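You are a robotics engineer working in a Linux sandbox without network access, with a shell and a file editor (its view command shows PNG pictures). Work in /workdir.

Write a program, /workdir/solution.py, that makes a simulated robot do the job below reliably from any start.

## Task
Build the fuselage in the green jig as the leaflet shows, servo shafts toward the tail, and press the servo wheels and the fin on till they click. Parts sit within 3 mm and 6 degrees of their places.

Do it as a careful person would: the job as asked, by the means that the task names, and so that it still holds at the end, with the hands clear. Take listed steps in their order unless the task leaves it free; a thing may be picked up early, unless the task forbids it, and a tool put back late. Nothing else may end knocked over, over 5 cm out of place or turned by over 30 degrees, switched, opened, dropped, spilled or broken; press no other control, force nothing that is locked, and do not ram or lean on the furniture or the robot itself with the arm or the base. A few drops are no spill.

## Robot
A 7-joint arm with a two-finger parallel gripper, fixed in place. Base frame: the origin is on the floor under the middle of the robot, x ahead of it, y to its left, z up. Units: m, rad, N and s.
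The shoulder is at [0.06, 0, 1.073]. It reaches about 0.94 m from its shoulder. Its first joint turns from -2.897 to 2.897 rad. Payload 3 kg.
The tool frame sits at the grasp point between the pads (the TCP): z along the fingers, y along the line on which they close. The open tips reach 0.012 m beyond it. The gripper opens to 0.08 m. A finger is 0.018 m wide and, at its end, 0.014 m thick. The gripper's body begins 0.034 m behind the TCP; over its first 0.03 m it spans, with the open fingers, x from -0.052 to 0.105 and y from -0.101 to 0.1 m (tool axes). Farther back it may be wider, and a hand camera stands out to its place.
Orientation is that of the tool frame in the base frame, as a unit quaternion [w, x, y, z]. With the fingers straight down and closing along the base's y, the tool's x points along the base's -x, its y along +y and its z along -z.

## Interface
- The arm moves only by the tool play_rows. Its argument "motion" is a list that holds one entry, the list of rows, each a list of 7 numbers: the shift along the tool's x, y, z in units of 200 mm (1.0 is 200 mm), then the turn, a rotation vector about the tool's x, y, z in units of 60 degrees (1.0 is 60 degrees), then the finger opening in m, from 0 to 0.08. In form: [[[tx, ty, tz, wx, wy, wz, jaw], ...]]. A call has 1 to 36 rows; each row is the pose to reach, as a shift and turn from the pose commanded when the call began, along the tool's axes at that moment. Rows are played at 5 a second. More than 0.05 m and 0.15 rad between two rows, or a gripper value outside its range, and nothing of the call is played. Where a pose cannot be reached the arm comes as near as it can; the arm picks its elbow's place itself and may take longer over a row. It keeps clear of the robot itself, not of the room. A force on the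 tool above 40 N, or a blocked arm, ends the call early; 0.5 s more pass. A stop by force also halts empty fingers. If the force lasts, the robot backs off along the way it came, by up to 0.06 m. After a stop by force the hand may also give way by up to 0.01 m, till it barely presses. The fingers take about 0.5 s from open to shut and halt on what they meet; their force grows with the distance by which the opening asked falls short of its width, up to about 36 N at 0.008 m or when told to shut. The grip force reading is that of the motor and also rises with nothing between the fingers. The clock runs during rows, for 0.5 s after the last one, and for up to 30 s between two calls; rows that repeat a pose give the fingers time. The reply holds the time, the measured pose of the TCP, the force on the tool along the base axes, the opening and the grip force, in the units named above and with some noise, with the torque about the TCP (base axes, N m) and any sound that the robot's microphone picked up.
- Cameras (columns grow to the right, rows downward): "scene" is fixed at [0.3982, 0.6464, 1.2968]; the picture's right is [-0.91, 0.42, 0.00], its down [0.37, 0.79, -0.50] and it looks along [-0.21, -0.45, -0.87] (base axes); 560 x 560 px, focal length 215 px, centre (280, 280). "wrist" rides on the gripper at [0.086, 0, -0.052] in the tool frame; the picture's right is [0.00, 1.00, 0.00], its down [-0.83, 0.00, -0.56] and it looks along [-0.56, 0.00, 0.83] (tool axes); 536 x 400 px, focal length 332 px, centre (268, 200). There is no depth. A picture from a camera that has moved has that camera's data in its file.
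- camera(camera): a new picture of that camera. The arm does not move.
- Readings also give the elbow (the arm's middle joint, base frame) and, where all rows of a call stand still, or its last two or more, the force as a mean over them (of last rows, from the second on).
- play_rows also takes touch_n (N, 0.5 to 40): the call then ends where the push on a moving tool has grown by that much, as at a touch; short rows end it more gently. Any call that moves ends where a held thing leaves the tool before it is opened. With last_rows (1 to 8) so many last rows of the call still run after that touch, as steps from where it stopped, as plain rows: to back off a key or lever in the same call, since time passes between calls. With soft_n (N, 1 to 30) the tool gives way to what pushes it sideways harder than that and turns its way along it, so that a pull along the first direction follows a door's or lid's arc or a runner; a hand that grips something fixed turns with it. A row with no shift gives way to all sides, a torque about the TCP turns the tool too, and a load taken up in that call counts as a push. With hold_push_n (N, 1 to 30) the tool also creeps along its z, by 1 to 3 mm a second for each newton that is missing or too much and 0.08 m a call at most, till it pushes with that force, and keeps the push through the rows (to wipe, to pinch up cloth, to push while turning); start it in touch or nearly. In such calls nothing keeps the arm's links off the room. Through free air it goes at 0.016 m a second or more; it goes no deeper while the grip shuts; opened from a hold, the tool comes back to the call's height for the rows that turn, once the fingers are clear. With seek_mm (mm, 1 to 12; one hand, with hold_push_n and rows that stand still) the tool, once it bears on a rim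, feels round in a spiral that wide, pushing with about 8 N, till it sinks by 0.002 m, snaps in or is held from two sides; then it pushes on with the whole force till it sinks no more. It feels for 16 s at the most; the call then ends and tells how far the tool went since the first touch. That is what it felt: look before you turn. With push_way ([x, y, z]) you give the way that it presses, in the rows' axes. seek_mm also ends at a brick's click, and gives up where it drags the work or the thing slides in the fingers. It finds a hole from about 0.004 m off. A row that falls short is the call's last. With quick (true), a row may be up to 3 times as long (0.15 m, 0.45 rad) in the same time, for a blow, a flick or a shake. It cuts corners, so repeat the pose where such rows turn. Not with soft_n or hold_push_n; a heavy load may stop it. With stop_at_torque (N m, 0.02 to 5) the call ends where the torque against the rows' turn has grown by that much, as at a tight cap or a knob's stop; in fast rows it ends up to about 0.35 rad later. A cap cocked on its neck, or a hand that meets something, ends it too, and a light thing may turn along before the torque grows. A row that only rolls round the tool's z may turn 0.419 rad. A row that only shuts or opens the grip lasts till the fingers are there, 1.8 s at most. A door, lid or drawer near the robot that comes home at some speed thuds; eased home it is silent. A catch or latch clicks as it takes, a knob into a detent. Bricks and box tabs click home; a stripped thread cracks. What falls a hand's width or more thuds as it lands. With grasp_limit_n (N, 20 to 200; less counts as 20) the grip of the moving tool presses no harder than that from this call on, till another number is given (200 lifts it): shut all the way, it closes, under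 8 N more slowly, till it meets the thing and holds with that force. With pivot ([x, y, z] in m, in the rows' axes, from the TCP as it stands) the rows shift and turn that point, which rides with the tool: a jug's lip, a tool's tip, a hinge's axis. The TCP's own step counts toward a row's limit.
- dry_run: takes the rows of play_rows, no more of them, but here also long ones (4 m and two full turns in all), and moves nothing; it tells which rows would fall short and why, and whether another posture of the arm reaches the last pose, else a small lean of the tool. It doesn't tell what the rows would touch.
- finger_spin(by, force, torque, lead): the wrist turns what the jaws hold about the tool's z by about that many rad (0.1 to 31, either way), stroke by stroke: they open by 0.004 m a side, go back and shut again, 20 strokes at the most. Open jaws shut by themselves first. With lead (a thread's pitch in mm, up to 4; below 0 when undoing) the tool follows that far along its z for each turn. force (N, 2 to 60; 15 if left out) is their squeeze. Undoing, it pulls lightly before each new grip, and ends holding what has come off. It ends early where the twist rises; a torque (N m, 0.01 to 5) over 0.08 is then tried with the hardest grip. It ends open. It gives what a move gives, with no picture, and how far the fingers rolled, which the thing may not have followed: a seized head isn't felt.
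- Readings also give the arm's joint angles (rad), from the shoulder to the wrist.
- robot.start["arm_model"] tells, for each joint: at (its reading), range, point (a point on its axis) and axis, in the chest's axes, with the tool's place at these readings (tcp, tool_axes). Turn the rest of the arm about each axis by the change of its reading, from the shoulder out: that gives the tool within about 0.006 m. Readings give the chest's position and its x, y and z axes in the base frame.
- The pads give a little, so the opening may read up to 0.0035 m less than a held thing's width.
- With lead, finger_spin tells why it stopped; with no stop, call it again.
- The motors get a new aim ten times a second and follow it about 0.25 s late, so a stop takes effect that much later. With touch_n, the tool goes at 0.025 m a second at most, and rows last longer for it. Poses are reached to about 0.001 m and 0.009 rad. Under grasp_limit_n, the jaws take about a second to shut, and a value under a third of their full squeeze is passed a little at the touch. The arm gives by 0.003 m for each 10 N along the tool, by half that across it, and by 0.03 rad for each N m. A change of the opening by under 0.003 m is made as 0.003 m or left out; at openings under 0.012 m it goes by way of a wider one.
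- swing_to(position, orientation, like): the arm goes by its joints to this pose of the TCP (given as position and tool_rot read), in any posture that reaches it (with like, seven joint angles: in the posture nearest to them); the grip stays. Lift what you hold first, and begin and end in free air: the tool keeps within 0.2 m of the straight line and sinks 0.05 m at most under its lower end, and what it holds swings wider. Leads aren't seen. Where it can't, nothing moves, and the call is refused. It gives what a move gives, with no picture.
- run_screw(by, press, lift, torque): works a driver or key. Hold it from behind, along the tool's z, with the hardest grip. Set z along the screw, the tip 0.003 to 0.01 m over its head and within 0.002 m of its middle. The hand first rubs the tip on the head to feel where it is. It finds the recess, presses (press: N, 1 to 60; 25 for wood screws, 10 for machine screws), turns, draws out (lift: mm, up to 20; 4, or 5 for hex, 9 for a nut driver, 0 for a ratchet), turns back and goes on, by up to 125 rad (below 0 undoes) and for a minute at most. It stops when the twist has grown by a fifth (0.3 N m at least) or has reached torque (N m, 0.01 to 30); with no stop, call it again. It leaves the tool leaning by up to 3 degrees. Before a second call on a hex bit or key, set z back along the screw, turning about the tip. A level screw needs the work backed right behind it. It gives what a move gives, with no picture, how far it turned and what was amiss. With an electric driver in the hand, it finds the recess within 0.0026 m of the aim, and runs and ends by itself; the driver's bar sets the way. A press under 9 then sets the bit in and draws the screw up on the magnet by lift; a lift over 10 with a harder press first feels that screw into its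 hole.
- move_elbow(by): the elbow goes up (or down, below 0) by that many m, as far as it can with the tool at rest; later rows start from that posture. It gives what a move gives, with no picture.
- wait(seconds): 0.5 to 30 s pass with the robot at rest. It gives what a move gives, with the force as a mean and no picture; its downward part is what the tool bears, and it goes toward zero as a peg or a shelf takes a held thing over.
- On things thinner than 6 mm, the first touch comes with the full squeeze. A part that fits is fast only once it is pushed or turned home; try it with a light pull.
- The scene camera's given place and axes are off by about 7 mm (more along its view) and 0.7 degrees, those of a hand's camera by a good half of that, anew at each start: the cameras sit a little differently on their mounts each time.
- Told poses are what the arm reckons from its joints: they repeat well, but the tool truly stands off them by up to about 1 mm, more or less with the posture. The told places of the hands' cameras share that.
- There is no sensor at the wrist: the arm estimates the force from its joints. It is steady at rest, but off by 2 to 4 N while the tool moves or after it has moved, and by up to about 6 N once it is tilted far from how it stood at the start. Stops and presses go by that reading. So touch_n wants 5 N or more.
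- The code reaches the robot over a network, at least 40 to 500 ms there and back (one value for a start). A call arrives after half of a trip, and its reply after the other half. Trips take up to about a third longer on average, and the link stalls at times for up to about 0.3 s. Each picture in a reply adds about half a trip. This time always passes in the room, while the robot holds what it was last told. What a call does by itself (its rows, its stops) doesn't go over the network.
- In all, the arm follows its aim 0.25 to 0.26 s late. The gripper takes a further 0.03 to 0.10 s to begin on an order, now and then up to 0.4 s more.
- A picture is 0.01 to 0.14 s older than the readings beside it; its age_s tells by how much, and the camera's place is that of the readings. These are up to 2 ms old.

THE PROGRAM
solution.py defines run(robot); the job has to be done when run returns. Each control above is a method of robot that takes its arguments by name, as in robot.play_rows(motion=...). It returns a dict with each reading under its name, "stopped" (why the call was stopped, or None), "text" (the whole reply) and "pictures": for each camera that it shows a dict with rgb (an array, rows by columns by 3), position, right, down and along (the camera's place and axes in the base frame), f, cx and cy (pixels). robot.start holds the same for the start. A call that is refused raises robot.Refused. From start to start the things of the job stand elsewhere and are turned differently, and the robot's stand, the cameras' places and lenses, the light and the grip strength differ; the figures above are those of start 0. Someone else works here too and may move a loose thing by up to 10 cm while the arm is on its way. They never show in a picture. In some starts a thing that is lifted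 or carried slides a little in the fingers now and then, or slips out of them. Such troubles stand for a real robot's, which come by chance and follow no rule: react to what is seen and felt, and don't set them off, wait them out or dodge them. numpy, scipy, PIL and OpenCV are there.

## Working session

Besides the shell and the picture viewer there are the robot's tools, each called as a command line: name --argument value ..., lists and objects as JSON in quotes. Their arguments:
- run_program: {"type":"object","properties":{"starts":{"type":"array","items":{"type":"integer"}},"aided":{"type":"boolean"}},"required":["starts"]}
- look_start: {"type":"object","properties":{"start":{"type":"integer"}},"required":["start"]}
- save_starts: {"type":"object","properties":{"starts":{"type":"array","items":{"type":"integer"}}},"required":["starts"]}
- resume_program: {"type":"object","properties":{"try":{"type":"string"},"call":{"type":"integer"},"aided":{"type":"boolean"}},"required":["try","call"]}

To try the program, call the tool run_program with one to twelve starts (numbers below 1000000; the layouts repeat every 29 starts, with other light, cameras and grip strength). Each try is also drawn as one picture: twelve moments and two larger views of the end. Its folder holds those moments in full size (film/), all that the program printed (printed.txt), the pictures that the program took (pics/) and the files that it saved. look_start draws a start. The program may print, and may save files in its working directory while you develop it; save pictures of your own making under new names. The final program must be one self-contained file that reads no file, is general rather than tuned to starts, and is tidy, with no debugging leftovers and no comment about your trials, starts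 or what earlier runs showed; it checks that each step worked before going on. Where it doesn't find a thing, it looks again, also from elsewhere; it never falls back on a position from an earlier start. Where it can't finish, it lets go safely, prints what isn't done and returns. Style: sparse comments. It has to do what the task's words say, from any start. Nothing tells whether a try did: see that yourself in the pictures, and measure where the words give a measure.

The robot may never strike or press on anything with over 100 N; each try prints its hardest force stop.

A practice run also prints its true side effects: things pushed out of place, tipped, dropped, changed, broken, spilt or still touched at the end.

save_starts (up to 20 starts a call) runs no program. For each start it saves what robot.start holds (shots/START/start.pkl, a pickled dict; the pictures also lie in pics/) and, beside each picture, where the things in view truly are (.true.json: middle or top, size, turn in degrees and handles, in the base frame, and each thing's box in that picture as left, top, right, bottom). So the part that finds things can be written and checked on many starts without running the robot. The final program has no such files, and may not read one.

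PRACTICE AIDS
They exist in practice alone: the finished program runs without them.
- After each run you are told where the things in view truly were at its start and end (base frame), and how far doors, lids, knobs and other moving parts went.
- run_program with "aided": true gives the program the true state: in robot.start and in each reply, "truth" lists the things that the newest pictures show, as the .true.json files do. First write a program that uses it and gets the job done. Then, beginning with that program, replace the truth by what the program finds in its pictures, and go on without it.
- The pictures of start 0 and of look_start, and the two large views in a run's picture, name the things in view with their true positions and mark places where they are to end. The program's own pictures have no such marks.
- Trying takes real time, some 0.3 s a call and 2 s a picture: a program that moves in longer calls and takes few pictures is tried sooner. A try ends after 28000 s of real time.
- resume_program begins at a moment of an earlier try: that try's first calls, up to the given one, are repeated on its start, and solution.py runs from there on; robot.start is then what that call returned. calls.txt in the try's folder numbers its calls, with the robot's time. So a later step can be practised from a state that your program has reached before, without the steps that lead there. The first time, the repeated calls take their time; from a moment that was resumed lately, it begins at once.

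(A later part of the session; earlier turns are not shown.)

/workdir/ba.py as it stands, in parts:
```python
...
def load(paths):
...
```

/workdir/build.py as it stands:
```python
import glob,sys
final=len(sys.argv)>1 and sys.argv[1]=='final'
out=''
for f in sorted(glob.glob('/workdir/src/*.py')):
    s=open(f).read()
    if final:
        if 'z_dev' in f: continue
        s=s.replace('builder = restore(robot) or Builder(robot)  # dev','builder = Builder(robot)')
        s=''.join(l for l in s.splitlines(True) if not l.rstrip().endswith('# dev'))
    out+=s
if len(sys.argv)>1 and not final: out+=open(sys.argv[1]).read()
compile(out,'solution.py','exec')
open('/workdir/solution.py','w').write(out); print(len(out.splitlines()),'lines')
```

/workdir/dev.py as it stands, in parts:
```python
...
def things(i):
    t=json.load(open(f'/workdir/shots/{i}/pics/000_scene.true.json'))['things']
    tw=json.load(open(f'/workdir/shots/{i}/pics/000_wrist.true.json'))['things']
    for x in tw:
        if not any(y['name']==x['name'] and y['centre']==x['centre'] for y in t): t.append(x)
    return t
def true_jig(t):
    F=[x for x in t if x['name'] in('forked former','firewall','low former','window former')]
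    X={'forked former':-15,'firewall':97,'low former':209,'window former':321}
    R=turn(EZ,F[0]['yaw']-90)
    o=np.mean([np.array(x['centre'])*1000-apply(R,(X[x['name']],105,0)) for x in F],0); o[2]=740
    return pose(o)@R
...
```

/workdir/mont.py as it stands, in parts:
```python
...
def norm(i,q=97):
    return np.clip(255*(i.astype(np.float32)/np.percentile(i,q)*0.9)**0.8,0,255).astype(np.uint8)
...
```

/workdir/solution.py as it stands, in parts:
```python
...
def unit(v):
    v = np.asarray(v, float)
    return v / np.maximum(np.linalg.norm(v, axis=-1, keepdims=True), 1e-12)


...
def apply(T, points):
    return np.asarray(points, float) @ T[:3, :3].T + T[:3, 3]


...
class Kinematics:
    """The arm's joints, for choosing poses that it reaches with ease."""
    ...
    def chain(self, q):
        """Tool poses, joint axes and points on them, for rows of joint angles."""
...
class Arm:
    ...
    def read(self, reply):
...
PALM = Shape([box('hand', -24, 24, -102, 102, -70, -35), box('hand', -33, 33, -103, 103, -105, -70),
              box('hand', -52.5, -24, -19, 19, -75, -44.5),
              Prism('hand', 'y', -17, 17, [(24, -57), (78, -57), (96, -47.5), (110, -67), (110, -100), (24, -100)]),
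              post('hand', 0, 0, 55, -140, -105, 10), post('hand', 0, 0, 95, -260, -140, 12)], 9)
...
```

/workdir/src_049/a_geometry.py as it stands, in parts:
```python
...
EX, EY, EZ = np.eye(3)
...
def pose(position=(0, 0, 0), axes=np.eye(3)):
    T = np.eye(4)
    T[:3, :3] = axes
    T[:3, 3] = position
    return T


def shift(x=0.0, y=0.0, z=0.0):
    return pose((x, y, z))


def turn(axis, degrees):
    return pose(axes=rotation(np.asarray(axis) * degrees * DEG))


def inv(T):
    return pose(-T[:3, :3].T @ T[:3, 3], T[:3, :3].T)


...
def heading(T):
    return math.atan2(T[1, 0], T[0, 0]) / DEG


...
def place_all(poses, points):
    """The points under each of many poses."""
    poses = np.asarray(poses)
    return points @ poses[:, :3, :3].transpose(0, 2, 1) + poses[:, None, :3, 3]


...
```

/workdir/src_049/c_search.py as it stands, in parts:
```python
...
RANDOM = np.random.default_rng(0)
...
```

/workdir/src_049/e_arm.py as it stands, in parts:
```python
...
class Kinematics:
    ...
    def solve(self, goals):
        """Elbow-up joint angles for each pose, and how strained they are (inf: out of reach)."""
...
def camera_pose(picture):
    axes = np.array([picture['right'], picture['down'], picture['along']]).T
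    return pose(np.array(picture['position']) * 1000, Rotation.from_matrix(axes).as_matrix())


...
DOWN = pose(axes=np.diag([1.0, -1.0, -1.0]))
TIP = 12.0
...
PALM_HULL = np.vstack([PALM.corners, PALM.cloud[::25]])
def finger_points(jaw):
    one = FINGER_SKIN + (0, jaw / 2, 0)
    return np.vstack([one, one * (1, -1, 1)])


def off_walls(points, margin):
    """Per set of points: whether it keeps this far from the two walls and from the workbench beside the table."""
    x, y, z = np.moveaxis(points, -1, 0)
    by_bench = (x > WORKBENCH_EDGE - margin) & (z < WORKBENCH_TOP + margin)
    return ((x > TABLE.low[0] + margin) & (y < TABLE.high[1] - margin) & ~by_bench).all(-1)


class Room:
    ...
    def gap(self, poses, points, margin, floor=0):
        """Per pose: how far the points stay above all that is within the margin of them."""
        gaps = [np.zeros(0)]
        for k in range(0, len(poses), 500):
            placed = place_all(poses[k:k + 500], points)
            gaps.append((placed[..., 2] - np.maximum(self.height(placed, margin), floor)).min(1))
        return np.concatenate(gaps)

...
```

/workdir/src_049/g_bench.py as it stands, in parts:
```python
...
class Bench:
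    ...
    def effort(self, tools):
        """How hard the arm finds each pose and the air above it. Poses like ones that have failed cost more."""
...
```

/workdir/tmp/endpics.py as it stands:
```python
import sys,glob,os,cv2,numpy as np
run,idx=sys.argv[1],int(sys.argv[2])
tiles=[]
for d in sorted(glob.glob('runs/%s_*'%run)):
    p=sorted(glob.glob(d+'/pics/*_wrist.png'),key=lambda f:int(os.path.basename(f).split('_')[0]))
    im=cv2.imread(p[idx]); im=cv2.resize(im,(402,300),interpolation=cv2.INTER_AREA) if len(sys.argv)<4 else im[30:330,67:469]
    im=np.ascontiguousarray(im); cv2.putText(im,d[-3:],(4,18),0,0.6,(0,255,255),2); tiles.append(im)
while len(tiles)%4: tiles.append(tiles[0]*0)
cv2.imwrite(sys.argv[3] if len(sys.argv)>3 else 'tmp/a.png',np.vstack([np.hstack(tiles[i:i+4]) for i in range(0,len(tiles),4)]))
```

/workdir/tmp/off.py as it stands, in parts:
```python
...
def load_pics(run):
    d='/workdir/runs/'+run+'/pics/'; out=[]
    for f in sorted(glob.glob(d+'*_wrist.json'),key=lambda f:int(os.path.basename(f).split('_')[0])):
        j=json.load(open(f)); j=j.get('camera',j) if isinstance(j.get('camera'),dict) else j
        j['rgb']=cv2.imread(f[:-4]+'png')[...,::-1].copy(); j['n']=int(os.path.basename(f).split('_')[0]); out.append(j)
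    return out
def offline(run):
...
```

View /workdir/runs/049_start334/film.png

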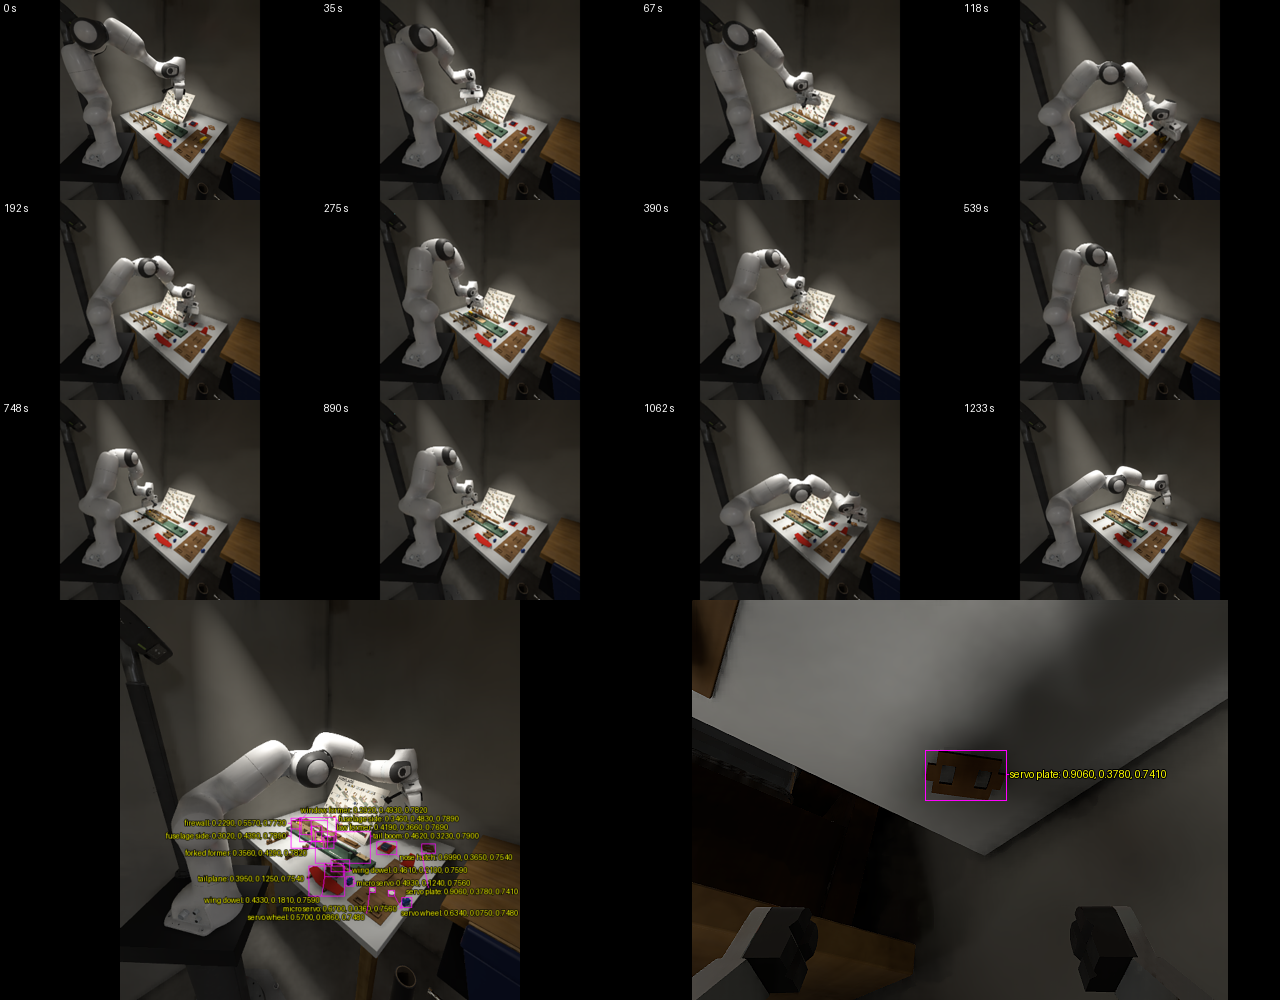

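```bash
cd /workdir; sed -n 12,72p src/e_arm.py; sed -n 261,400p src/h_plan.py; grep -n "def effort" -A16 src/g_bench.py;  grep -n "def solve" -A8 src/g_bench.py
```

```text
class Kinematics:
    """The arm's joints, for choosing poses that it reaches with ease."""

    def __init__(self, start):
        model = start['arm_model']
        chest = pose(np.array(start['chest position']) * 1000, np.array(start['chest axes']).T)
        self.rest = np.array(model['at'])
        self.limits = np.array(model['range']).T
        self.point = apply(chest, np.array(model['point']) * 1000)
        self.axis = unit(np.array(model['axis']) @ chest[:3, :3].T)
        self.tool = chest @ pose(np.array(model['tcp']) * 1000, np.array(model['tool_axes']).T)

    def chain(self, q):
        """Tool poses, joint axes and points on them, for rows of joint angles."""
        R, p = np.tile(np.eye(3), (len(q), 1, 1)), np.zeros((len(q), 3))
        axes, points = [], []
        for axis, point, angle in zip(self.axis, self.point, (q - self.rest).T):
            axes.append(R @ axis)
            points.append(R @ point + p)
            R = R @ Rotation.from_rotvec(angle[:, None] * axis).as_matrix()
            p = points[-1] - R @ point
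        T = np.tile(np.eye(4), (len(q), 1, 1))
        T[:, :3, :3], T[:, :3, 3] = R @ self.tool[:3, :3], R @ self.tool[:3, 3] + p
        return T, np.stack(axes, 1), np.stack(points, 1)

    def forward(self, q):
        """Tool poses and Jacobians (m, rad)."""
        T, axes, points = self.chain(q)
        levers = T[:, None, :3, 3] - points
        return T, np.concatenate([np.cross(axes, levers / 1000), axes], 2).transpose(0, 2, 1)

    def limbs(self, q):
        """The middles of four balls that cover the elbow and the forearm's end."""
        _, axes, points = self.chain(q)
        return points[:, [3, 3, 5, 5]] + axes[:, [3, 3, 5, 5]] * np.array([-55, 55, 0, 70])[:, None]

    def solve(self, goals):
        """Elbow-up joint angles for each pose, and how strained they are (inf: out of reach)."""
        goals = np.array(goals)
        wrist = goals[:, :3, 3] - 200 * goals[:, :3, 2] - self.point[0]
        q = np.tile([0, 0.3, 0, 1.9, 0, 0.9, 0], (len(goals), 1))
        q[:, 0] = np.arctan2(wrist[:, 1], wrist[:, 0])
        middle = self.limits[:, 6].mean()
        roll = q[:, 0] - np.arctan2(-goals[:, 0, 1], goals[:, 1, 1])
        q[:, 6] = (roll - middle + math.pi) % (2 * math.pi) - math.pi + middle
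        for step in range(24):
            T, J = self.forward(q)
            twist = Rotation.from_matrix(goals[:, :3, :3] @ T[:, :3, :3].transpose(0, 2, 1)).as_rotvec()
            error = np.c_[(goals[:, :3, 3] - T[:, :3, 3]) / 1000, twist]
            inverse = J.transpose(0, 2, 1) @ np.linalg.inv(J @ J.transpose(0, 2, 1) + 3e-4 * np.eye(6))
            ease = -q * np.array([0, 0, 0.5, 0, 0.15, 0, 0]) * (step < 18)
            change = ease + (inverse @ (error[..., None] - J @ ease[..., None]))[..., 0]
            q += change / np.maximum(1, np.abs(change).max(1, keepdims=True) / 0.5)
            q[:, 3] = np.maximum(q[:, 3], 0.55)
        room = np.minimum(q - self.limits[0], self.limits[1] - q).min(1)
        strain = (4 * np.maximum(0.3 - room, 0) + 2 * np.maximum(1.0 - q[:, 3], 0) + 5 * np.maximum(q[:, 3] - 2.8, 0)
                  + 2 * np.maximum(0.3 - q[:, 5], 0) + np.maximum(np.abs(q[:, 4]) - 0.7, 0))
        reached = (np.abs(error[:, :3]).max(1) < 0.001) & (np.abs(twist).max(1) < 0.004) & (room > 0.05)
        return q, np.where(reached & (np.abs(q[:, 2]) < 0.7) & (np.abs(q[:, 4]) < 1.5), strain, np.inf)

    def free_stands(self):
        """The part's stands that are empty, each with its price."""
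        part = self.part
        loose = Room([other.cloud() for other in self.bench.known(part)])
        return [(T, 1.5 * (k > 0)) for k, T in enumerate(part.stands) if loose.gap([T], part.shape.cloud, 3)[0] > 0
                and (part is self.bench.held or max(apart(part.pose, T)) > 5)]

    def outlook(self):
        """Works back from the goal over a bare table: the cost of the rest of the way, per face and per grip."""
        part, prices = self.part, np.array([g.cost for g in self.part.grips])
        final = straight = self.final_costs(self.later)
        for stand, price in self.free_stands():
            there = self.rate([stand], part.grips)[0][0]
            final = np.minimum(final, there + price + REGRIP + (there + prices + straight).min())
        ahead = final
        for _ in range(3):
            worth = [REGRIP + (costs + ahead).min() for costs in taking(part)]
            ahead = np.min([final, *(costs + worth[k] for _, k, _, costs in laying(part, part.grips))], 0)
        return worth, ahead

    def onward(self, poses, ahead, most=16):
        """Per pose at rest: the cost of taking the part from there to its goal when its turn comes."""
        part, costs = self.part, []
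        grips = [g for g, cost in zip(part.grips, ahead) if np.isfinite(cost)]
        rest = np.array([g.cost for g in grips]) + ahead[np.isfinite(ahead)]
        for twin in part.twins[:4] if grips else ():
            picks = varied(grips, on_bare_table(part, poses[0] @ twin, grips) + rest, most if len(poses) > 1 else 200)
            if picks:
                costs.append((self.rate(poses, [grips[k] for k in picks], twin, self.later)[0] + rest[picks]).min(1))
        return REGRIP + np.min(costs or [np.full(len(poses), np.inf)], 0)

    def spots(self, lying, tools, awkward=None):
        """Places on bare table for the part as it lies at the origin, where one of the tools fits; the best first.

        If it comes to rest in an awkward pose, the few places are picked where it can be taken from that.
        """
        footprint = self.part.cloud(lying)[::len(self.part.shape.cloud) // 100] * (1, 1, 0)
        places = np.array([shift(x, y) for x in range(-170, 680, 15) for y in range(-230, 330, 15)])
        places = (places[:, None] @ np.array([turn(EZ, yaw) for yaw in range(0, 360, 30)])).reshape(-1, 4, 4)
        for points in (footprint[::12], footprint):
            spread = place_all(places, points)[..., :2]
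            on_table = ((spread > TABLE.low[:2] + 30) & (spread < TABLE.high[:2] - 30)).all((1, 2))
            places = places[on_table & (self.room.gap(places, points, 8) >= 0)]
        hands = (places[:, None] @ lying @ tools).reshape(-1, 4, 4)
        fits = (self.room.gap(hands, PALM.corners, 4) > 2) & off_walls(place_all(hands, PALM_HULL), 14)
        places = places[fits.reshape(len(places), len(tools)).any(1)]
        reach = np.linalg.norm(self.bench.told(places)[:, :2, 3] - self.bench.arm.kinematics.point[0, :2], axis=1)
        cost = ((reach - 550) / 200) ** 2 + sum(self.room.gap(places, footprint, margin) < 0 for margin in (16, 30))
        due = next(p for p in self.bench.parts if not p.placed)
        if due is not self.part and due.pose is not None:
            cost += 3 * (np.linalg.norm(places[:, :2, 3] - due.pose[:2, 3], axis=1) < 130 + self.part.size / 2)
        ahead = 3 * self.onward(places @ awkward, self.outlook[1], 6) if awkward is not None and len(places) else 0
        picks = np.argsort(cost + ahead + RANDOM.random(len(places)))[:60 if self.part.size > 25 else 200]
        return places[picks], cost[picks] / 3

    def parking(self, holds):
        """The best plan that lays the part in a stand or on free ground, so that it can be taken on from there."""
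        if not holds:
            return None
        part, (worth, ahead) = self.part, self.outlook
        plans = [self.best(holds, [stand], price + self.onward(stand[None], ahead)) for stand, price in self.free_stands()]
        grips = part.grips if holds[0].grip in part.grips else tuple(hold.grip for hold in holds)
        index, so_far = [grips.index(hold.grip) for hold in holds], np.array([hold.cost for hold in holds])
        layings = [(T, k, price, so_far + costs[index] + worth[k]) for T, k, price, costs in laying(part, grips)]
        for T, face, price, costs in sorted(layings, key=lambda way: way[-1].min())[:5]:
            mine, rest = [holds[k] for k in varied([hold.grip for hold in holds], costs, 16)], grounded(part, part.faces[face])
            if mine and costs.min() < min((plan.cost for plan in filter(None, plans)), default=np.inf) - 1:
                tools = np.array([hold.grip.tool for hold in mine[:6]])
                places, crowding = self.spots(T, tools, rest if worth[face] > 8 else None)
                if len(places):
                    onward = self.onward((SCATTER[:, None] @ places @ rest).reshape(-1, 4, 4), ahead).reshape(len(SCATTER), -1)
                    plan = self.best(mine, places @ T, onward.max(0) + crowding + price)
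                    plans.append(plan and plan._replace(rest=plan.target @ inv(T) @ rest))
        return min(filter(None, plans), key=lambda plan: plan.cost, default=None)

    def staging(self):
        return self.parking(self.all_holds())

    def dragging(self, count=5000):
        """The best way to slide a flat part over the table, under the shut fingertips, to where it is easier to take."""
        part, room, cloud = self.part, self.room, self.part.cloud()
        if not part.flat():
            return None
        moves = np.array([shift(*length * turn(EZ, yaw)[:3, 0]) for yaw in range(0, 360, 20) for length in (30, 60, 90, 130)])
        footprint, ends = cloud[::5] * (1, 1, 0), place_all(moves, cloud[::40])[..., :2]
        free = ((ends > TABLE.low[:2] + 30) & (ends < TABLE.high[:2] - 30)).all((1, 2))
        for share, margin in ((0.2, 0), (0.4, 0), (0.6, 0), (0.8, 2), (1, 6)):
            free &= room.gap(np.eye(4) + share * (moves - np.eye(4)), footprint, margin) >= 0
        if not free.any():
            return None
        moves, tools = moves[free], np.tile(np.eye(4), (count, 1, 1))
        angles = RANDOM.uniform(-1, 1, (count, 3)) * (180, 45, 20) * (RANDOM.random((count, 3)) < (1, 0.9, 0.7))
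        tools[:, :3, :3] = DOWN[:3, :3] @ Rotation.from_euler('ZYX', angles, degrees=True).as_matrix()
        top = cloud[cloud[:, 2] > cloud[:, 2].max() - 1]
        crowds = cKDTree(top).query_ball_point(top, 7, return_length=True)
        lowest = np.sign(-tools[:, 2, :3].round(6)) * (9, 14, TIP)
        spots = RANDOM.choice(top[crowds >= np.median(crowds)], count)
        tools[:, :3, 3] = spots - np.einsum('nij,nj->ni', tools[:, :3, :3], lowest)

        def awkward(poses):
            fine, costs = off_walls(place_all(poses, PALM_HULL), 14), np.full(len(poses), np.inf)
            for points, least in ((PALM.corners, 2), (PALM.cloud, 2), (finger_points(0), 1)):
                fine[fine] = room.gap(poses[fine], points, 4) > least
            if fine.any():
                costs[fine] = self.bench.effort(poses[fine]) + 3 + 3 * poses[fine, 2, 2]
            return costs

        here, *ahead = self.onward(np.array([np.eye(4), *moves]) @ part.pose, self.outlook[1])
        ahead = np.where(ahead < here - 2, ahead + np.linalg.norm(moves[:, :2, 3], axis=1) / 150, np.inf)
        costs = awkward(tools)
        i, j = (k.ravel() for k in np.meshgrid(np.argsort(ahead)[:16], np.argsort(costs)[:24]))
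        totals = 3 + ahead[i] + np.max([costs[j], *(awkward(m @ tools[j]) for m in ((np.eye(4) + moves[i]) / 2, moves[i]))], 0)
        k = totals.argmin()
        return Drag(tools[j[k]], moves[i[k]] @ part.pose, totals[k]) if np.isfinite(totals[k]) else None


def varied(grips, costs, most):
    """The indices of the cheapest grips that are not much alike."""
    picks = []
    for k in np.argsort(costs)[:np.isfinite(costs).sum()]:
        tool = grips[k].tool
        if all(np.abs(tool - grips[j].tool)[:3, 3].max() > 8 or np.abs(tool - grips[j].tool)[:3, :3].max() > 0.12 for j in picks):
            picks.append(k)
        if len(picks) == most:
            break
    return picks
79:    def effort(self, tools):
80-        """How hard the arm finds each pose and the air above it. Poses like ones that have failed cost more."""
81-        q, effort = self.solve(tools)
82-        tight = np.isfinite(effort) & ((q[:, 3] > 2.6) | (effort > 0.6))
83-        if tight.any():
84-            effort[tight] = np.maximum(effort[tight], self.solve(shift(z=100) @ tools[tight])[1])
85-        for failed in self.failures:
86-            offset = np.abs(tools - failed)
87-            effort += 1.5 * ((offset[:, :3, 3].max(1) < 15) & (offset[:, :3, :3].max((1, 2)) < 0.3))
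88-        return effort
89-
90-    def outline(self):
91-        """Points on the hand and on what it holds, in the tool's frame."""
92-        held = [self.held.cloud(self.hold)[::4]] if self.held else []
93-        return np.vstack([PALM.cloud[::2], finger_points(self.arm.width)[::6], *held])
94-
95-    def glide(self, goal, touch=10, pace=40):
75:    def solve(self, tools):
76-        q, strain = self.arm.kinematics.solve(self.told(tools))
77-        return q, np.where(self.limbs_free(q), strain, np.inf)
78-
79-    def effort(self, tools):
80-        """How hard the arm finds each pose and the air above it. Poses like ones that have failed cost more."""
81-        q, effort = self.solve(tools)
82-        tight = np.isfinite(effort) & ((q[:, 3] > 2.6) | (effort > 0.6))
83-        if tight.any():
```

save_starts --starts '[334]'

```text
shots/334: start.pkl, pics/000_scene.true.json, pics/000_wrist.true.json
```

```bash
cd /workdir; cat > tmp/reach.py <<'EOF'
exec(open('/workdir/solution.py').read())
import pickle
from scipy.optimize import minimize
st=pickle.load(open('shots/334/start.pkl','rb')); K=Kinematics(st)
print(K.limits.round(2), K.point.round(0))
d=unit(np.array([906,378,0])-K.point[1]*(1,1,0))
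print('plate centre', np.hypot(*(np.array([906,378])-K.point[1][:2])))
for q4 in (K.limits[0][3],0.55,0.7):
  for jaw in (0,80):
    tips=np.array([(x,y*(14+jaw/2),12) for x in (-9,9) for y in (-1,1)]+[(x,y*jaw/2,12) for x in (-9,9) for y in (-1,1)])
    best=None
    for t in range(12):
        def tip(q): return apply(K.chain(q[None])[0][0],tips[t%8])
        def palm(q): return apply(K.chain(q[None])[0][0],np.vstack([PALM.corners,tips]))[:,2]-742.9
        b=list(zip(K.limits[0],K.limits[1])); b[3]=(q4,3); b[2]=(-.7,.7)
        q0=np.array([.4,1.4,0,.7,0,1.0,np.random.uniform(-2.5,2.5)])
        r=minimize(lambda q:-tip(q)@d/100,q0,bounds=b,constraints=[dict(type='eq',fun=lambda q:(tip(q)[2]-743)/100),dict(type='ineq',fun=lambda q:palm(q)/100)],method='SLSQP')
        if r.success and (best is None or r.fun<best.fun): best=r; bt=tip(r.x)
    T=K.chain(best.x[None])[0][0]
    print(round(q4,2),jaw,'tip reach',((bt-K.point[1])@d).round(1),best.x.round(2),'lean',np.degrees(np.arccos(-T[2,2])).round(0))
EOF
export OMP_NUM_THREADS=1 PYTHONWARNINGS=ignore; python3 tmp/reach.py
```

```text
[[-2.86 -1.73 -2.86  0.1  -2.86 -0.58 -3.65]
 [ 2.86  1.73  2.86  3.04  2.86  3.12  2.08]] [[  60.    0. 1073.]
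 [  60.    0. 1073.]
 [  11.  -21. 1384.]
 [  85.   12. 1398.]
 [ 419.  162. 1257.]
 [ 419.  162. 1257.]
 [ 499.  198. 1150.]]
plate centre 926.6572289687272
0.1 0 tip reach 883.6 [ 0.46  1.6  -0.15  0.47 -0.    0.41 -0.32] lean 38.0
0.1 80 tip reach 899.4 [ 0.25  1.65  0.7   0.47  0.04  0.46 -0.45] lean 50.0
0.55 0 tip reach 893.2 [ 0.59  1.66 -0.56  0.55  0.    0.14 -2.41] lean 52.0
0.55 80 tip reach 917.5 [ 0.61  1.64 -0.7   0.55 -0.19  0.4  -1.91] lean 52.0
0.7 0 tip reach 893.1 [0.18 1.59 0.66 0.7  0.15 0.19 2.08] lean 52.0
0.7 80 tip reach 904.4 [ 0.18  1.62  0.7   0.7  -0.41  0.17 -3.65] lean 49.0
```

```bash
cd /workdir; python3 tmp/endpics.py 049 -3 tmp/a.png; python3 tmp/endpics.py 049 -2 tmp/b.png; sed -n 114,200p src/g_bench.py
```

```text
    def travel(self, goal):
        """Goes to a pose through free air, by way of the table's middle if there is no nearer way."""
        if self.held and self.skim(goal) or self.cross(goal):
            return
        for T in (self.tool, goal):
            self.cross(pose((235, -20, 260), T[:3, :3]))
            if self.cross(goal):
                return
        raise Trouble('no free way for the arm')

    def skim(self, goal):
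        """Carries the held part low, so that it has not far to fall. Tells whether there was such a way."""
        room, load = self.room(), self.held.cloud(self.hold)[::5]
        points, change = self.outline(), self.solve(goal[None])[0][0] - self.arm.joints
        ways = []
        for path in paths(self.tool, goal, change[0] - change[6]):
            steps = np.linalg.norm(np.diff(place_all(path, load[::40]), axis=0), axis=2).max(1)
            spans = np.abs(np.subtract.outer(*[np.r_[0, steps.cumsum()]] * 2))
            need = np.maximum(22 - room.gap(path, load, 12), 14 - room.gap(path, PALM.cloud[::2], 15))
            need = np.maximum(need, 14 - room.gap(path, finger_points(self.arm.width)[::6], 12))
            ends = path[[0, -1], 2, 3]
            path[:, 2, 3] = (path[:, 2, 3] + need - np.maximum(spans - 8, 0)).max(1)
            path[:, 2, 3] = np.maximum(path[:, 2, 3], (ends - spans[:, [0, -1]]).max(1))
            middles = place_all(path, load.mean(0)[None])[:, 0]
            brink = np.maximum(90 - np.minimum(middles[:, :2] - TABLE.low[:2], TABLE.high[:2] - middles[:, :2]).min(1), 0)
            if off_walls(place_all(path, points), 8).all():
                over_fuselage = (np.abs(middles[:, :2] - (135, 0)) < (160, 45)).all(1)
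                ways.append((steps @ (40 + middles[:, 2] + 2 * brink + 120 * over_fuselage)[1:], path))
        for _, path in sorted(ways, key=lambda way: way[0])[:12]:
            q, strain = self.solve(path)
            path = self.told(np.array([*path, goal]))
            if np.isfinite(strain).all() and np.abs(np.diff(q, axis=0)).max() < 0.5 and self.arm.reaches(path):
                path = dev_drop(self, path)  # dev
                done = self.arm.follow(path, touch_n=15)
                self.mind_grip()
                if not done:
                    raise Trouble(f'the {self.held.name} met something on its way')
                return True
        log('no low way')  # dev
        return False

    def cross(self, goal):
        """Goes up, across by the joints, and down. Tells whether there was such a way."""
        room, points, kinematics = self.room(), self.outline(), self.arm.kinematics
        lifts = np.r_[0, 12, 24, 36:400:24]

        def above(T):
            poses = np.array([shift(z=h) @ T for h in lifts])
            q, strain = self.solve(poses)
            return poses, q, np.flatnonzero(room.clear(poses, points) & np.isfinite(strain))

        def free(q0, q1):
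            steps = np.linspace(q0, q1, 2 + int(np.abs(q1 - q0).max() / 0.03))
            tools = inv(self.told(np.eye(4))) @ kinematics.forward(steps[1:])[0]
            return room.clear(tools, points).all() and self.limbs_free(steps[len(steps) // 8:]).all()

        ends, q_ends, good_ends = above(goal)
        for rises in range(4):
            _, q_starts, good_starts = above(self.tool)
            q_starts[0] = self.arm.joints
            pairs = sorted(itertools.product({0, *good_starts}, good_ends), key=lambda pair: (rises and pair[0] > 0, sum(pair)))
            up, down = next(((i, j) for i, j in pairs if free(q_starts[i], q_ends[j])), (None, None))
            if not up:
                break
            self.rise(lifts[up] + 4 * (rises + 1))
        if up == 0:
            self.swing(self.told(ends[down]), q_ends[down])
            if down and not self.glide(goal):
                raise Trouble('something is in the way')
        return up == 0

    def swing(self, goal, joints, most=1.0):
        """Swings in short stretches, since a long one strays from the straight way of the joints."""
        steps = np.linspace(self.arm.joints, joints, 2 + int(np.abs(joints - self.arm.joints).max() / most))[1:]
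        for T, q in zip([*self.arm.kinematics.forward(steps)[0][:-1], goal], steps):
            try:
                self.arm.swing(T, q)
            except self.arm.robot.Refused as refusal:
                log('refused', refusal)  # dev
                if most < 0.3:
                    raise Trouble('the arm cannot get there') from refusal
                self.swing(T, q, most / 2)
            self.mind_grip()
            if self.arm.stopped:
                raise Trouble('the swing was stopped')

    def aim_camera(self, marks, distance, azimuth, tilt, *without):
```

View /workdir/tmp/a.png

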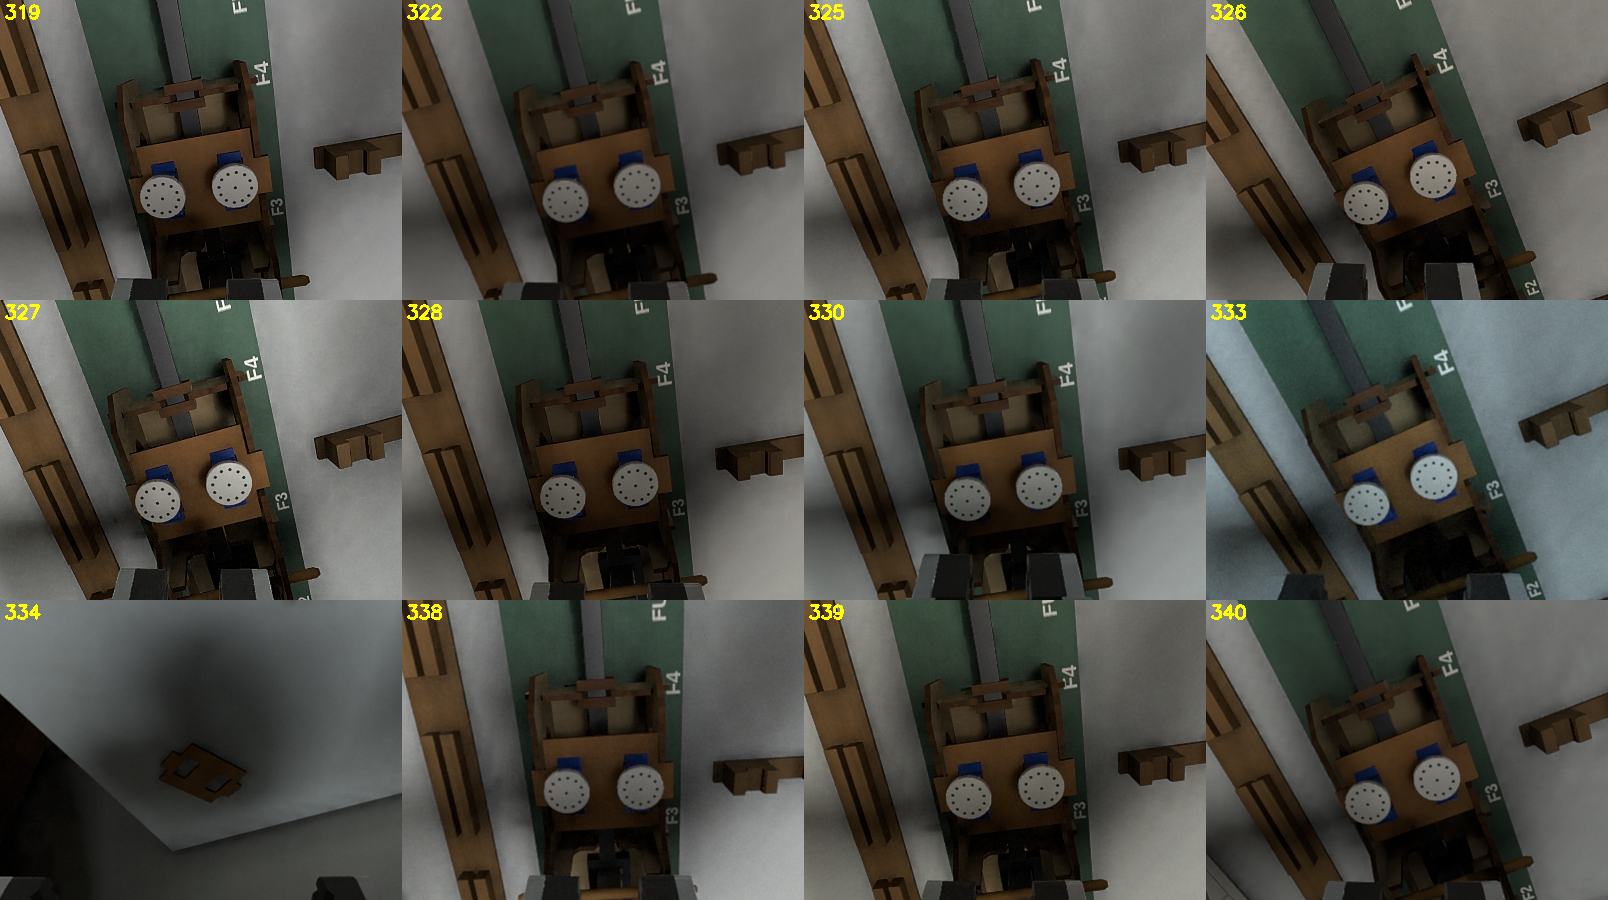

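View /workdir/tmp/b.png

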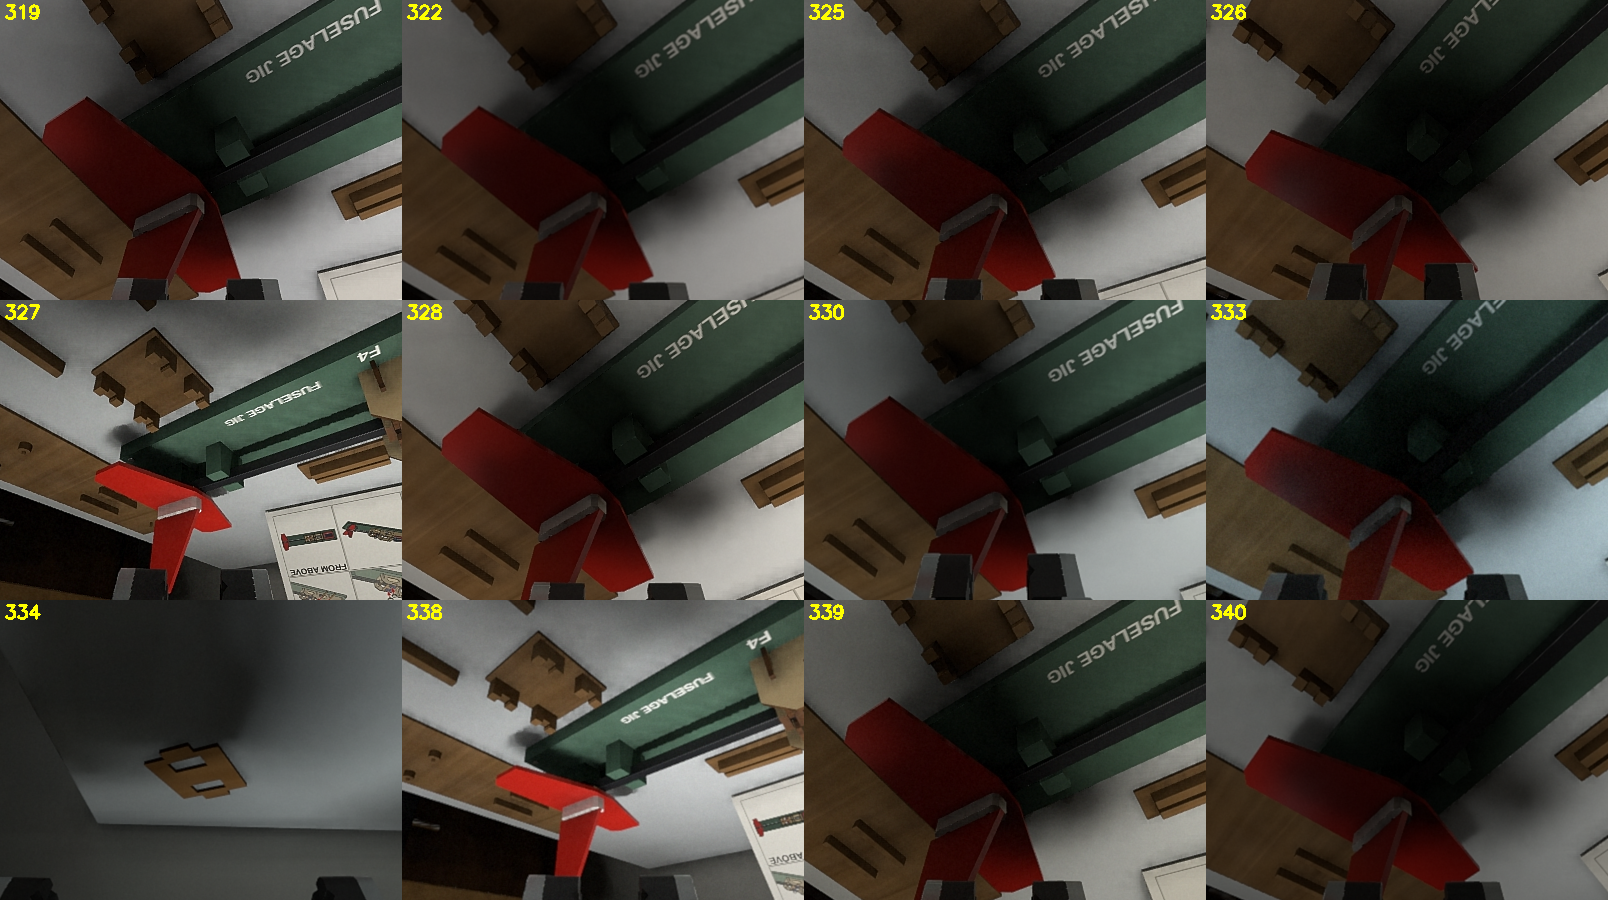

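```bash
cd /workdir; cat sim.py | head -60; cat tmp/off.py; grep -n "def limbs_free" -A16 src/g_bench.py; grep -n "def flat" -A5 src/f_parts.py
```

```text
"""sim.py layouts... : offline run of the planner with a perfect arm and perfect sight"""
__name0__=__name__; __name__='x'
exec(open('/workdir/tmp/t9.py').read())
class Ref(Exception): pass
class FakeArm:
    def __init__(s,b):
        s.kinematics=b.arm.kinematics; s.pose=b.arm.pose; s.width=s.jaw=80; s.grip=0; s.snaps=0; s.stopped=None; s.force=np.zeros(3); s.b=b
        s.joints=s.kinematics.solve([s.pose])[0][0]; s.robot=type('R',(),{'Refused':Ref})
    def follow(s,path,pace=40,**o):
        s.pose=path[-1]; q,st=s.kinematics.solve([s.pose]); s.joints=q[0]
        if not np.isfinite(st[0]): OUT.append('   ! unreachable '+ypr(s.b.tool)+' q4 %.2f'%q[0,3])
        return True
    def play(s,poses,**o):
        if o.get('hold_push_n',0)>=20: s.snaps+=1
    def set_jaw(s,mm): s.jaw=s.width=mm if mm else s.grip
    aim=property(lambda s:s.pose)
    def rest(s,*a): pass
    def reaches(s,p): return True
    def swing(s,g,q): s.pose=g; s.joints=q
class Seen:
    def __init__(s,shape,T,*a,**k): s.pose=T; s.edges=s.colours=s.quality=s.score=1; s.found=True
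Sighting=Fit=Seen
def in_hand(part,tool,grasped,*a): return tool@grasped,False
class Scorer:
    def __init__(s,*a): pass
    def __call__(s,p): return -np.abs(np.arange(len(p))-len(p)//2)
def best_views(*a): return []
OUT=[]
def log(*a):
    if a[0] in('aside','drag','swung','TROUBLE','TROUBLE again','tour','no low way') or a[0]=='plan' and (VERB or a[-1]>6): OUT.append('   '+' '.join(map(_fmt,a)))
def checkpoint(*a): pass
def note(*a): pass
def print_(*a): pass
Fitting.push=lambda s,d,**k: s.arm.follow([s.bench.told(s.short_of(max(d,0)))])
class Sim(Builder):
    def look(s): return None
    def shoot(s): return None,None
    def register(s,*a): return None
    def clues(s,*a): return []
    def remeasure(s,*a): return True
    def find(s,part,*a,**k): part.prior=np.eye(6); return Seen(None,part.pose)
    def feel_down(s,goal,*a): s.glide(goal); return False
    def grasp(s,part,hold,views): s.arm.grip=hold.grip.width; super().grasp(part,hold,views)
    def set_down(s,plan):
        part=s.held; super().set_down(plan)
        part.pose=part.tidy(part.pose)
def make(f):
    b=offline(f); b.__class__=Sim; b.drift=np.eye(4); b.arm=FakeArm(b); return b
VERB=False
if __name0__=='__main__':
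    import builtins,io,contextlib
    for n in sys.argv[1:]:
        if n=='-v': VERB=True; continue
        t=time.time(); b=make(n if '/' in n else f'lay/{n}.pkl'); OUT.clear()
        with contextlib.redirect_stdout(io.StringIO()):
            for p in b.parts:
                if not b.place(p): OUT.append('   FAILED '+p.name+' '+ypr(p.pose)); p.pose,p.placed=p.goal,True
        print(n,'%.0fs'%(time.time()-t)); print('\n'.join(dict.fromkeys(OUT)),flush=True)
"""offline review of a final-build run"""
exec(open('/workdir/dev.py').read())
import json
def load_pics(run):
    d='/workdir/runs/'+run+'/pics/'; out=[]
    for f in sorted(glob.glob(d+'*_wrist.json'),key=lambda f:int(os.path.basename(f).split('_')[0])):
        j=json.load(open(f)); j=j.get('camera',j) if isinstance(j.get('camera'),dict) else j
        j['rgb']=cv2.imread(f[:-4]+'png')[...,::-1].copy(); j['n']=int(os.path.basename(f).split('_')[0]); out.append(j)
    return out
def offline(run):
    P=load_pics(run); b=Builder.__new__(Builder); b.parts=kit(); b.held=None; b.leaflet=None; b.drift=np.eye(4)
    b.mount=m0=pose((86,0,-52),np.array([EY,unit((-0.83,0,-0.56)),unit((-0.56,0,0.83))]).T)
    class A: width=80
    b.arm=A
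    shots=[(camera_pose(p)@inv(m0),p) for p in P]
    b.jig,b.mount,score=calibrate(shots[1:12],true_jig(things(int(run.split('start')[1])%29)),m0,b.fingers())
    for p in b.parts: p.pose,p.placed=p.goal,True
    return b,shots
72:    def limbs_free(self, q):
73-        return off_walls(apply(inv(self.told(np.eye(4))), self.arm.kinematics.limbs(q)), LIMB_RADIUS)
74-
75-    def solve(self, tools):
76-        q, strain = self.arm.kinematics.solve(self.told(tools))
77-        return q, np.where(self.limbs_free(q), strain, np.inf)
78-
79-    def effort(self, tools):
80-        """How hard the arm finds each pose and the air above it. Poses like ones that have failed cost more."""
81-        q, effort = self.solve(tools)
82-        tight = np.isfinite(effort) & ((q[:, 3] > 2.6) | (effort > 0.6))
83-        if tight.any():
84-            effort[tight] = np.maximum(effort[tight], self.solve(shift(z=100) @ tools[tight])[1])
85-        for failed in self.failures:
86-            offset = np.abs(tools - failed)
87-            effort += 1.5 * ((offset[:, :3, 3].max(1) < 15) & (offset[:, :3, :3].max((1, 2)) < 0.3))
88-        return effort
110:    def flat(self):
111-        """Whether it lies on the table as a thin sheet."""
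112-        return apply(self.pose, self.shape.corners)[:, 2].max() < 5.5
113-
114-    def threaded(self):
115-        """Whether it is a dowel that sticks in a hole."""
```

```bash
cd /workdir; grep -n "dry_run" -A3 runs/049_start325/calls.txt | awk '/dry_run/{t=$2; c=$1; getline; printf "%s:%.1f(%s) ", c, $2-t, substr($4,1,4)} END{print ""}' | fold -w 200; ls runs/049_start325/pics/*_wrist.png | wc -l; cat runs/049_start325/pics/$(ls runs/049_start325/pics | grep wrist.json | sed -n 30p)
```

```text
57:57:12.4(play) 97:97:21.5(play) 136:136:7.7(play) 176:176:13.1(play) 212:212:10.6(play) 235:235:9.2(play) 272:272:11.9(play) 295:295:6.7(play) 297:297:7.5(play) 325:325:10.7(play) 361:361:7.5(play) 
397:397:8.5(play) 433:433:8.1(play) 497:497:11.5(play) 562:562:8.1(play) 616:616:7.4(play) 654:654:12.0(play) 693:693:8.4(play) 730:730:19.9(play) 770:770:15.6(play) 836:836:16.3(play) 966:966:18.7(pl
ay) 1068:1068:17.9(play) 1070:1070:1.6(play) 1072:1072:1.5(play) 1074:1074:11.4(play) 1104:1104:27.7(play) 1160:1160:9.0(play) 1196:1196:9.1(play) 1269:1269:8.1(play) 1323:1323:8.4(play) 
230
{"position": [0.3968, 0.3881, 0.895], "right": [-0.7046, -0.7096, 0.0012], "down": [-0.585, 0.5818, 0.565], "along": [-0.4017, 0.3975, -0.825], "f": 331.8, "cx": 268.0, "cy": 200.0, "age_s": 0.025}
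```

```bash
cd /workdir; sed -n '1035,1110p' runs/049_start325/calls.txt | awk '{printf "%s:%s:%s ", $1,$2,substr($4,1,4)} END{print ""}' | fold -w 200; cat > tmp/tl.py <<'EOF'
exec(open('/workdir/tmp/off.py').read())
run=sys.argv[1]; Jt=true_jig(things(int(run.split('start')[1])%29))
m0=pose((86,0,-52),np.array([EY,unit((-0.83,0,-0.56)),unit((-0.56,0,0.83))]).T)
P=load_pics(run)
cams=[int(l.split()[0]) for l in open('runs/%s/calls.txt'%run) if 'camera' in l]
print(len(P),len(cams))
off=len(cams)-len(P)+1
for k,p in enumerate(P[1:]):
    c=cams[k+off] if k>0 else 0
    if int(sys.argv[2])<=c<=int(sys.argv[3]):
        T=inv(Jt)@camera_pose(p)@inv(m0)
        print(p['n'],c,T[:3,3].round(0),Rotation.from_matrix(T[:3,:3]).as_euler('ZYX',degrees=True).round(0))
EOF
export OMP_NUM_THREADS=1 PYTHONWARNINGS=ignore; python3 tmp/tl.py 049_start325 1040 1130; python3 tmp/tl.py 049_start325 255 335
```

```text
1035:1698.1:play 1036:1699.8:swin 1037:1700.9:wait 1038:1701.0:came 1039:1702.8:play 1040:1705.7:play 1041:1706.5:play 1042:1708.5:play 1043:1709.6:wait 1044:1709.7:came 1045:1711.9:swin 1046:1713.9:s
win 1047:1716.0:swin 1048:1717.0:wait 1049:1717.1:came 1050:1719.9:swin 1051:1721.0:wait 1052:1721.1:came 1053:1722.9:swin 1054:1724.5:swin 1055:1725.6:wait 1056:1725.7:came 1057:1732.7:play 1058:1734
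.7:swin 1059:1736.8:swin 1060:1745.5:play 1061:1746.6:wait 1062:1746.7:came 1063:1747.9:play 1064:1750.3:play 1065:1751.7:play 1066:1752.8:wait 1067:1754.4:play 1068:1754.7:dry_ 1069:1772.6:play 1070:
1774.5:dry_ 1071:1776.1:play 1072:1778.0:dry_ 1073:1779.5:play 1074:1779.8:dry_ 1075:1791.2:play 1076:1799.7:play 1077:1800.8:wait 1078:1800.9:came 1079:1802.4:play 1080:1804.8:play 1081:1806.6:play 1
082:1808.4:play 1083:1810.4:play 1084:1812.2:play 1085:1819.4:play 1086:1821.2:swin 1087:1822.2:wait 1088:1822.3:came 1089:1824.2:swin 1090:1825.7:swin 1091:1832.5:play 1092:1833.7:wait 1093:1833.8:ca
me 1094:1838.7:play 1095:1840.4:swin 1096:1850.1:play 1097:1851.2:wait 1098:1851.3:came 1099:1852.7:play 1100:1855.2:play 1101:1856.6:play 1102:1857.7:wait 1103:1859.3:play 1104:1859.6:dry_ 1105:1887.
3:play 1106:1905.2:play 1107:1906.3:wait 1108:1906.4:came 1109:1907.9:play 1110:1910.8:play 
230 230
1102 1044 [135.  66. 111.] [ 90.   0. 180.]
1107 1049 [144.  40. 177.] [-68. -34. 180.]
1110 1052 [585. 202. 154.] [-112.    1.  180.]
1114 1056 [615. 230. 122.] [-42.  -2. 180.]
1121 1062 [621. 255.  48.] [-135.   10. -180.]
1137 1078 [623. 256.  46.] [-135.   10. -180.]
1147 1088 [600. 244. 124.] [178.  -9. 180.]
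1153 1093 [588. 208. 156.] [-112.   -2.  180.]
1158 1098 [597. 231.  53.] [-151.    0.  180.]
1168 1108 [ -57. -186.   49.] [  0.  -0. 180.]
1178 1117 [ -78. -205.  121.] [-111.    1. -180.]
1182 1121 [ -70. -185.  124.] [-42. -12. 180.]
1188 1127 [252.  -0. 104.] [  -0.    0. -180.]
230 230
289 256 [-23.  99. 143.] [-11.   1. 180.]
294 260 [-46. 108. 145.] [-81. -12. 180.]
300 266 [-66. 104.  89.] [ -0.  -0. 180.]
311 276 [180. -22.  94.] [ 90.   0. 180.]
315 280 [180. -22. 107.] [ 90.  -0. 180.]
319 284 [180. -22. 108.] [  90.    0. -180.]
323 288 [180. -22. 108.] [  90.    0. -180.]
327 292 [180. -23. 107.] [  90.    0. -180.]
337 301 [-67. 107.  92.] [  -0.    0. -179.]
346 309 [-24.  99. 143.] [-11.   1. 180.]
350 313 [-46. 107. 145.] [-81. -12. 180.]
356 319 [-22. 108. 100.] [ -0.   0. 180.]
367 329 [179. -23.  93.] [-90.   0. 180.]
370 332 [180. -22.  80.] [-90.   0. 180.]
```

```bash
cd /workdir; cat > tmp/far.py <<'EOF'
exec(open('/workdir/tmp/off.py').read())
import pickle,time
b,shots=offline('049_start334')
st=pickle.load(open('shots/334/start.pkl','rb')); b.arm.kinematics=Kinematics(st); b.failures=[]; b.setbacks=0
for p in b.parts[9:]: p.pose,p.placed=None,False
part=b.parts[9]; T=inv(b.jig)@shift(906,378,741.5)@turn(EZ,163); T=shift(*T[:2,3],1.5)@turn(EZ,heading(T)); part.pose=T
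print(T.round(2))
pickle.dump(dict(bench=dict(jig=b.jig,mount=b.mount,drift=np.eye(4),leaflet=None),kin=dict(b.arm.kinematics.__dict__),plate=T),open('tmp/st334.pkl','wb'))
cloud=part.cloud(); top = cloud[cloud[:, 2] > cloud[:, 2].max() - 1]
crowds = cKDTree(top).query_ball_point(top, 7, return_length=True)
rad=lambda P: np.linalg.norm(apply(b.jig,P)[:,:2]-(60,0),axis=1)
print('nearest',rad(top).min(), 'crowded',rad(top[crowds>=np.median(crowds)]).min(), np.percentile(crowds,[5,25,50,75]))
room=b.room(part)
for jaw in (0,40,80):
    count=30000; t=time.time()
    tools=np.tile(np.eye(4),(count,1,1))
    angles = RANDOM.uniform(-1, 1, (count, 3)) * (180, 60, 30)
    tools[:, :3, :3] = DOWN[:3, :3] @ Rotation.from_euler('ZYX', angles, degrees=True).as_matrix()
    lowest = np.sign(-tools[:, 2, :3].round(6)) * (9, 14+jaw/2, TIP)
    good=top[crowds >= np.median(crowds)]; good=good[np.argsort(rad(good))[:10]]
    spots = RANDOM.choice(good, count)
    tools[:, :3, 3] = spots - np.einsum('nij,nj->ni', tools[:, :3, :3], lowest)
    fine = off_walls(place_all(tools, PALM_HULL), 14); n0=fine.sum()
    for points, least in ((PALM.corners, 2), (PALM.cloud, 2), (finger_points(jaw), 1)):
        fine[fine] = room.gap(tools[fine], points, 4) > least
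    q,e=b.solve(tools[fine]); ok=np.isfinite(e)
    print(jaw,n0,fine.sum(),ok.sum(),'%.0fs'%(time.time()-t))
    for k in np.argsort(e)[:min(ok.sum(),6)]: print('  ',angles[fine][k].round(0),q[k].round(2),e[k].round(1), b.effort(tools[fine][k][None]))
EOF
export OMP_NUM_THREADS=1 PYTHONWARNINGS=ignore; python3 tmp/far.py
cat > tmp/p.py <<'EOF'
def run(robot):
    print(robot.start['text'])
    robot.camera(camera='wrist'); robot.camera(camera='scene')
EOF
python3 build.py tmp/p.py
```

```text
[[-8.8000e-01  4.7000e-01  0.0000e+00  6.0506e+02]
 [-4.7000e-01 -8.8000e-01  0.0000e+00  3.5250e+02]
 [ 0.0000e+00  0.0000e+00  1.0000e+00  1.5000e+00]
 [ 0.0000e+00  0.0000e+00  0.0000e+00  1.0000e+00]]
nearest 888.1618549677885 crowded 893.1252473158542 [37. 42. 49. 53.]
0 14304 2808 0 1s
40 13351 2989 0 1s
80 12065 2696 1 1s
   [-71.  53.  -5.] [ 0.37  1.62 -0.05  0.58 -0.04  0.01 -3.11] 2.2 [2.19461114]
2882 lines
```

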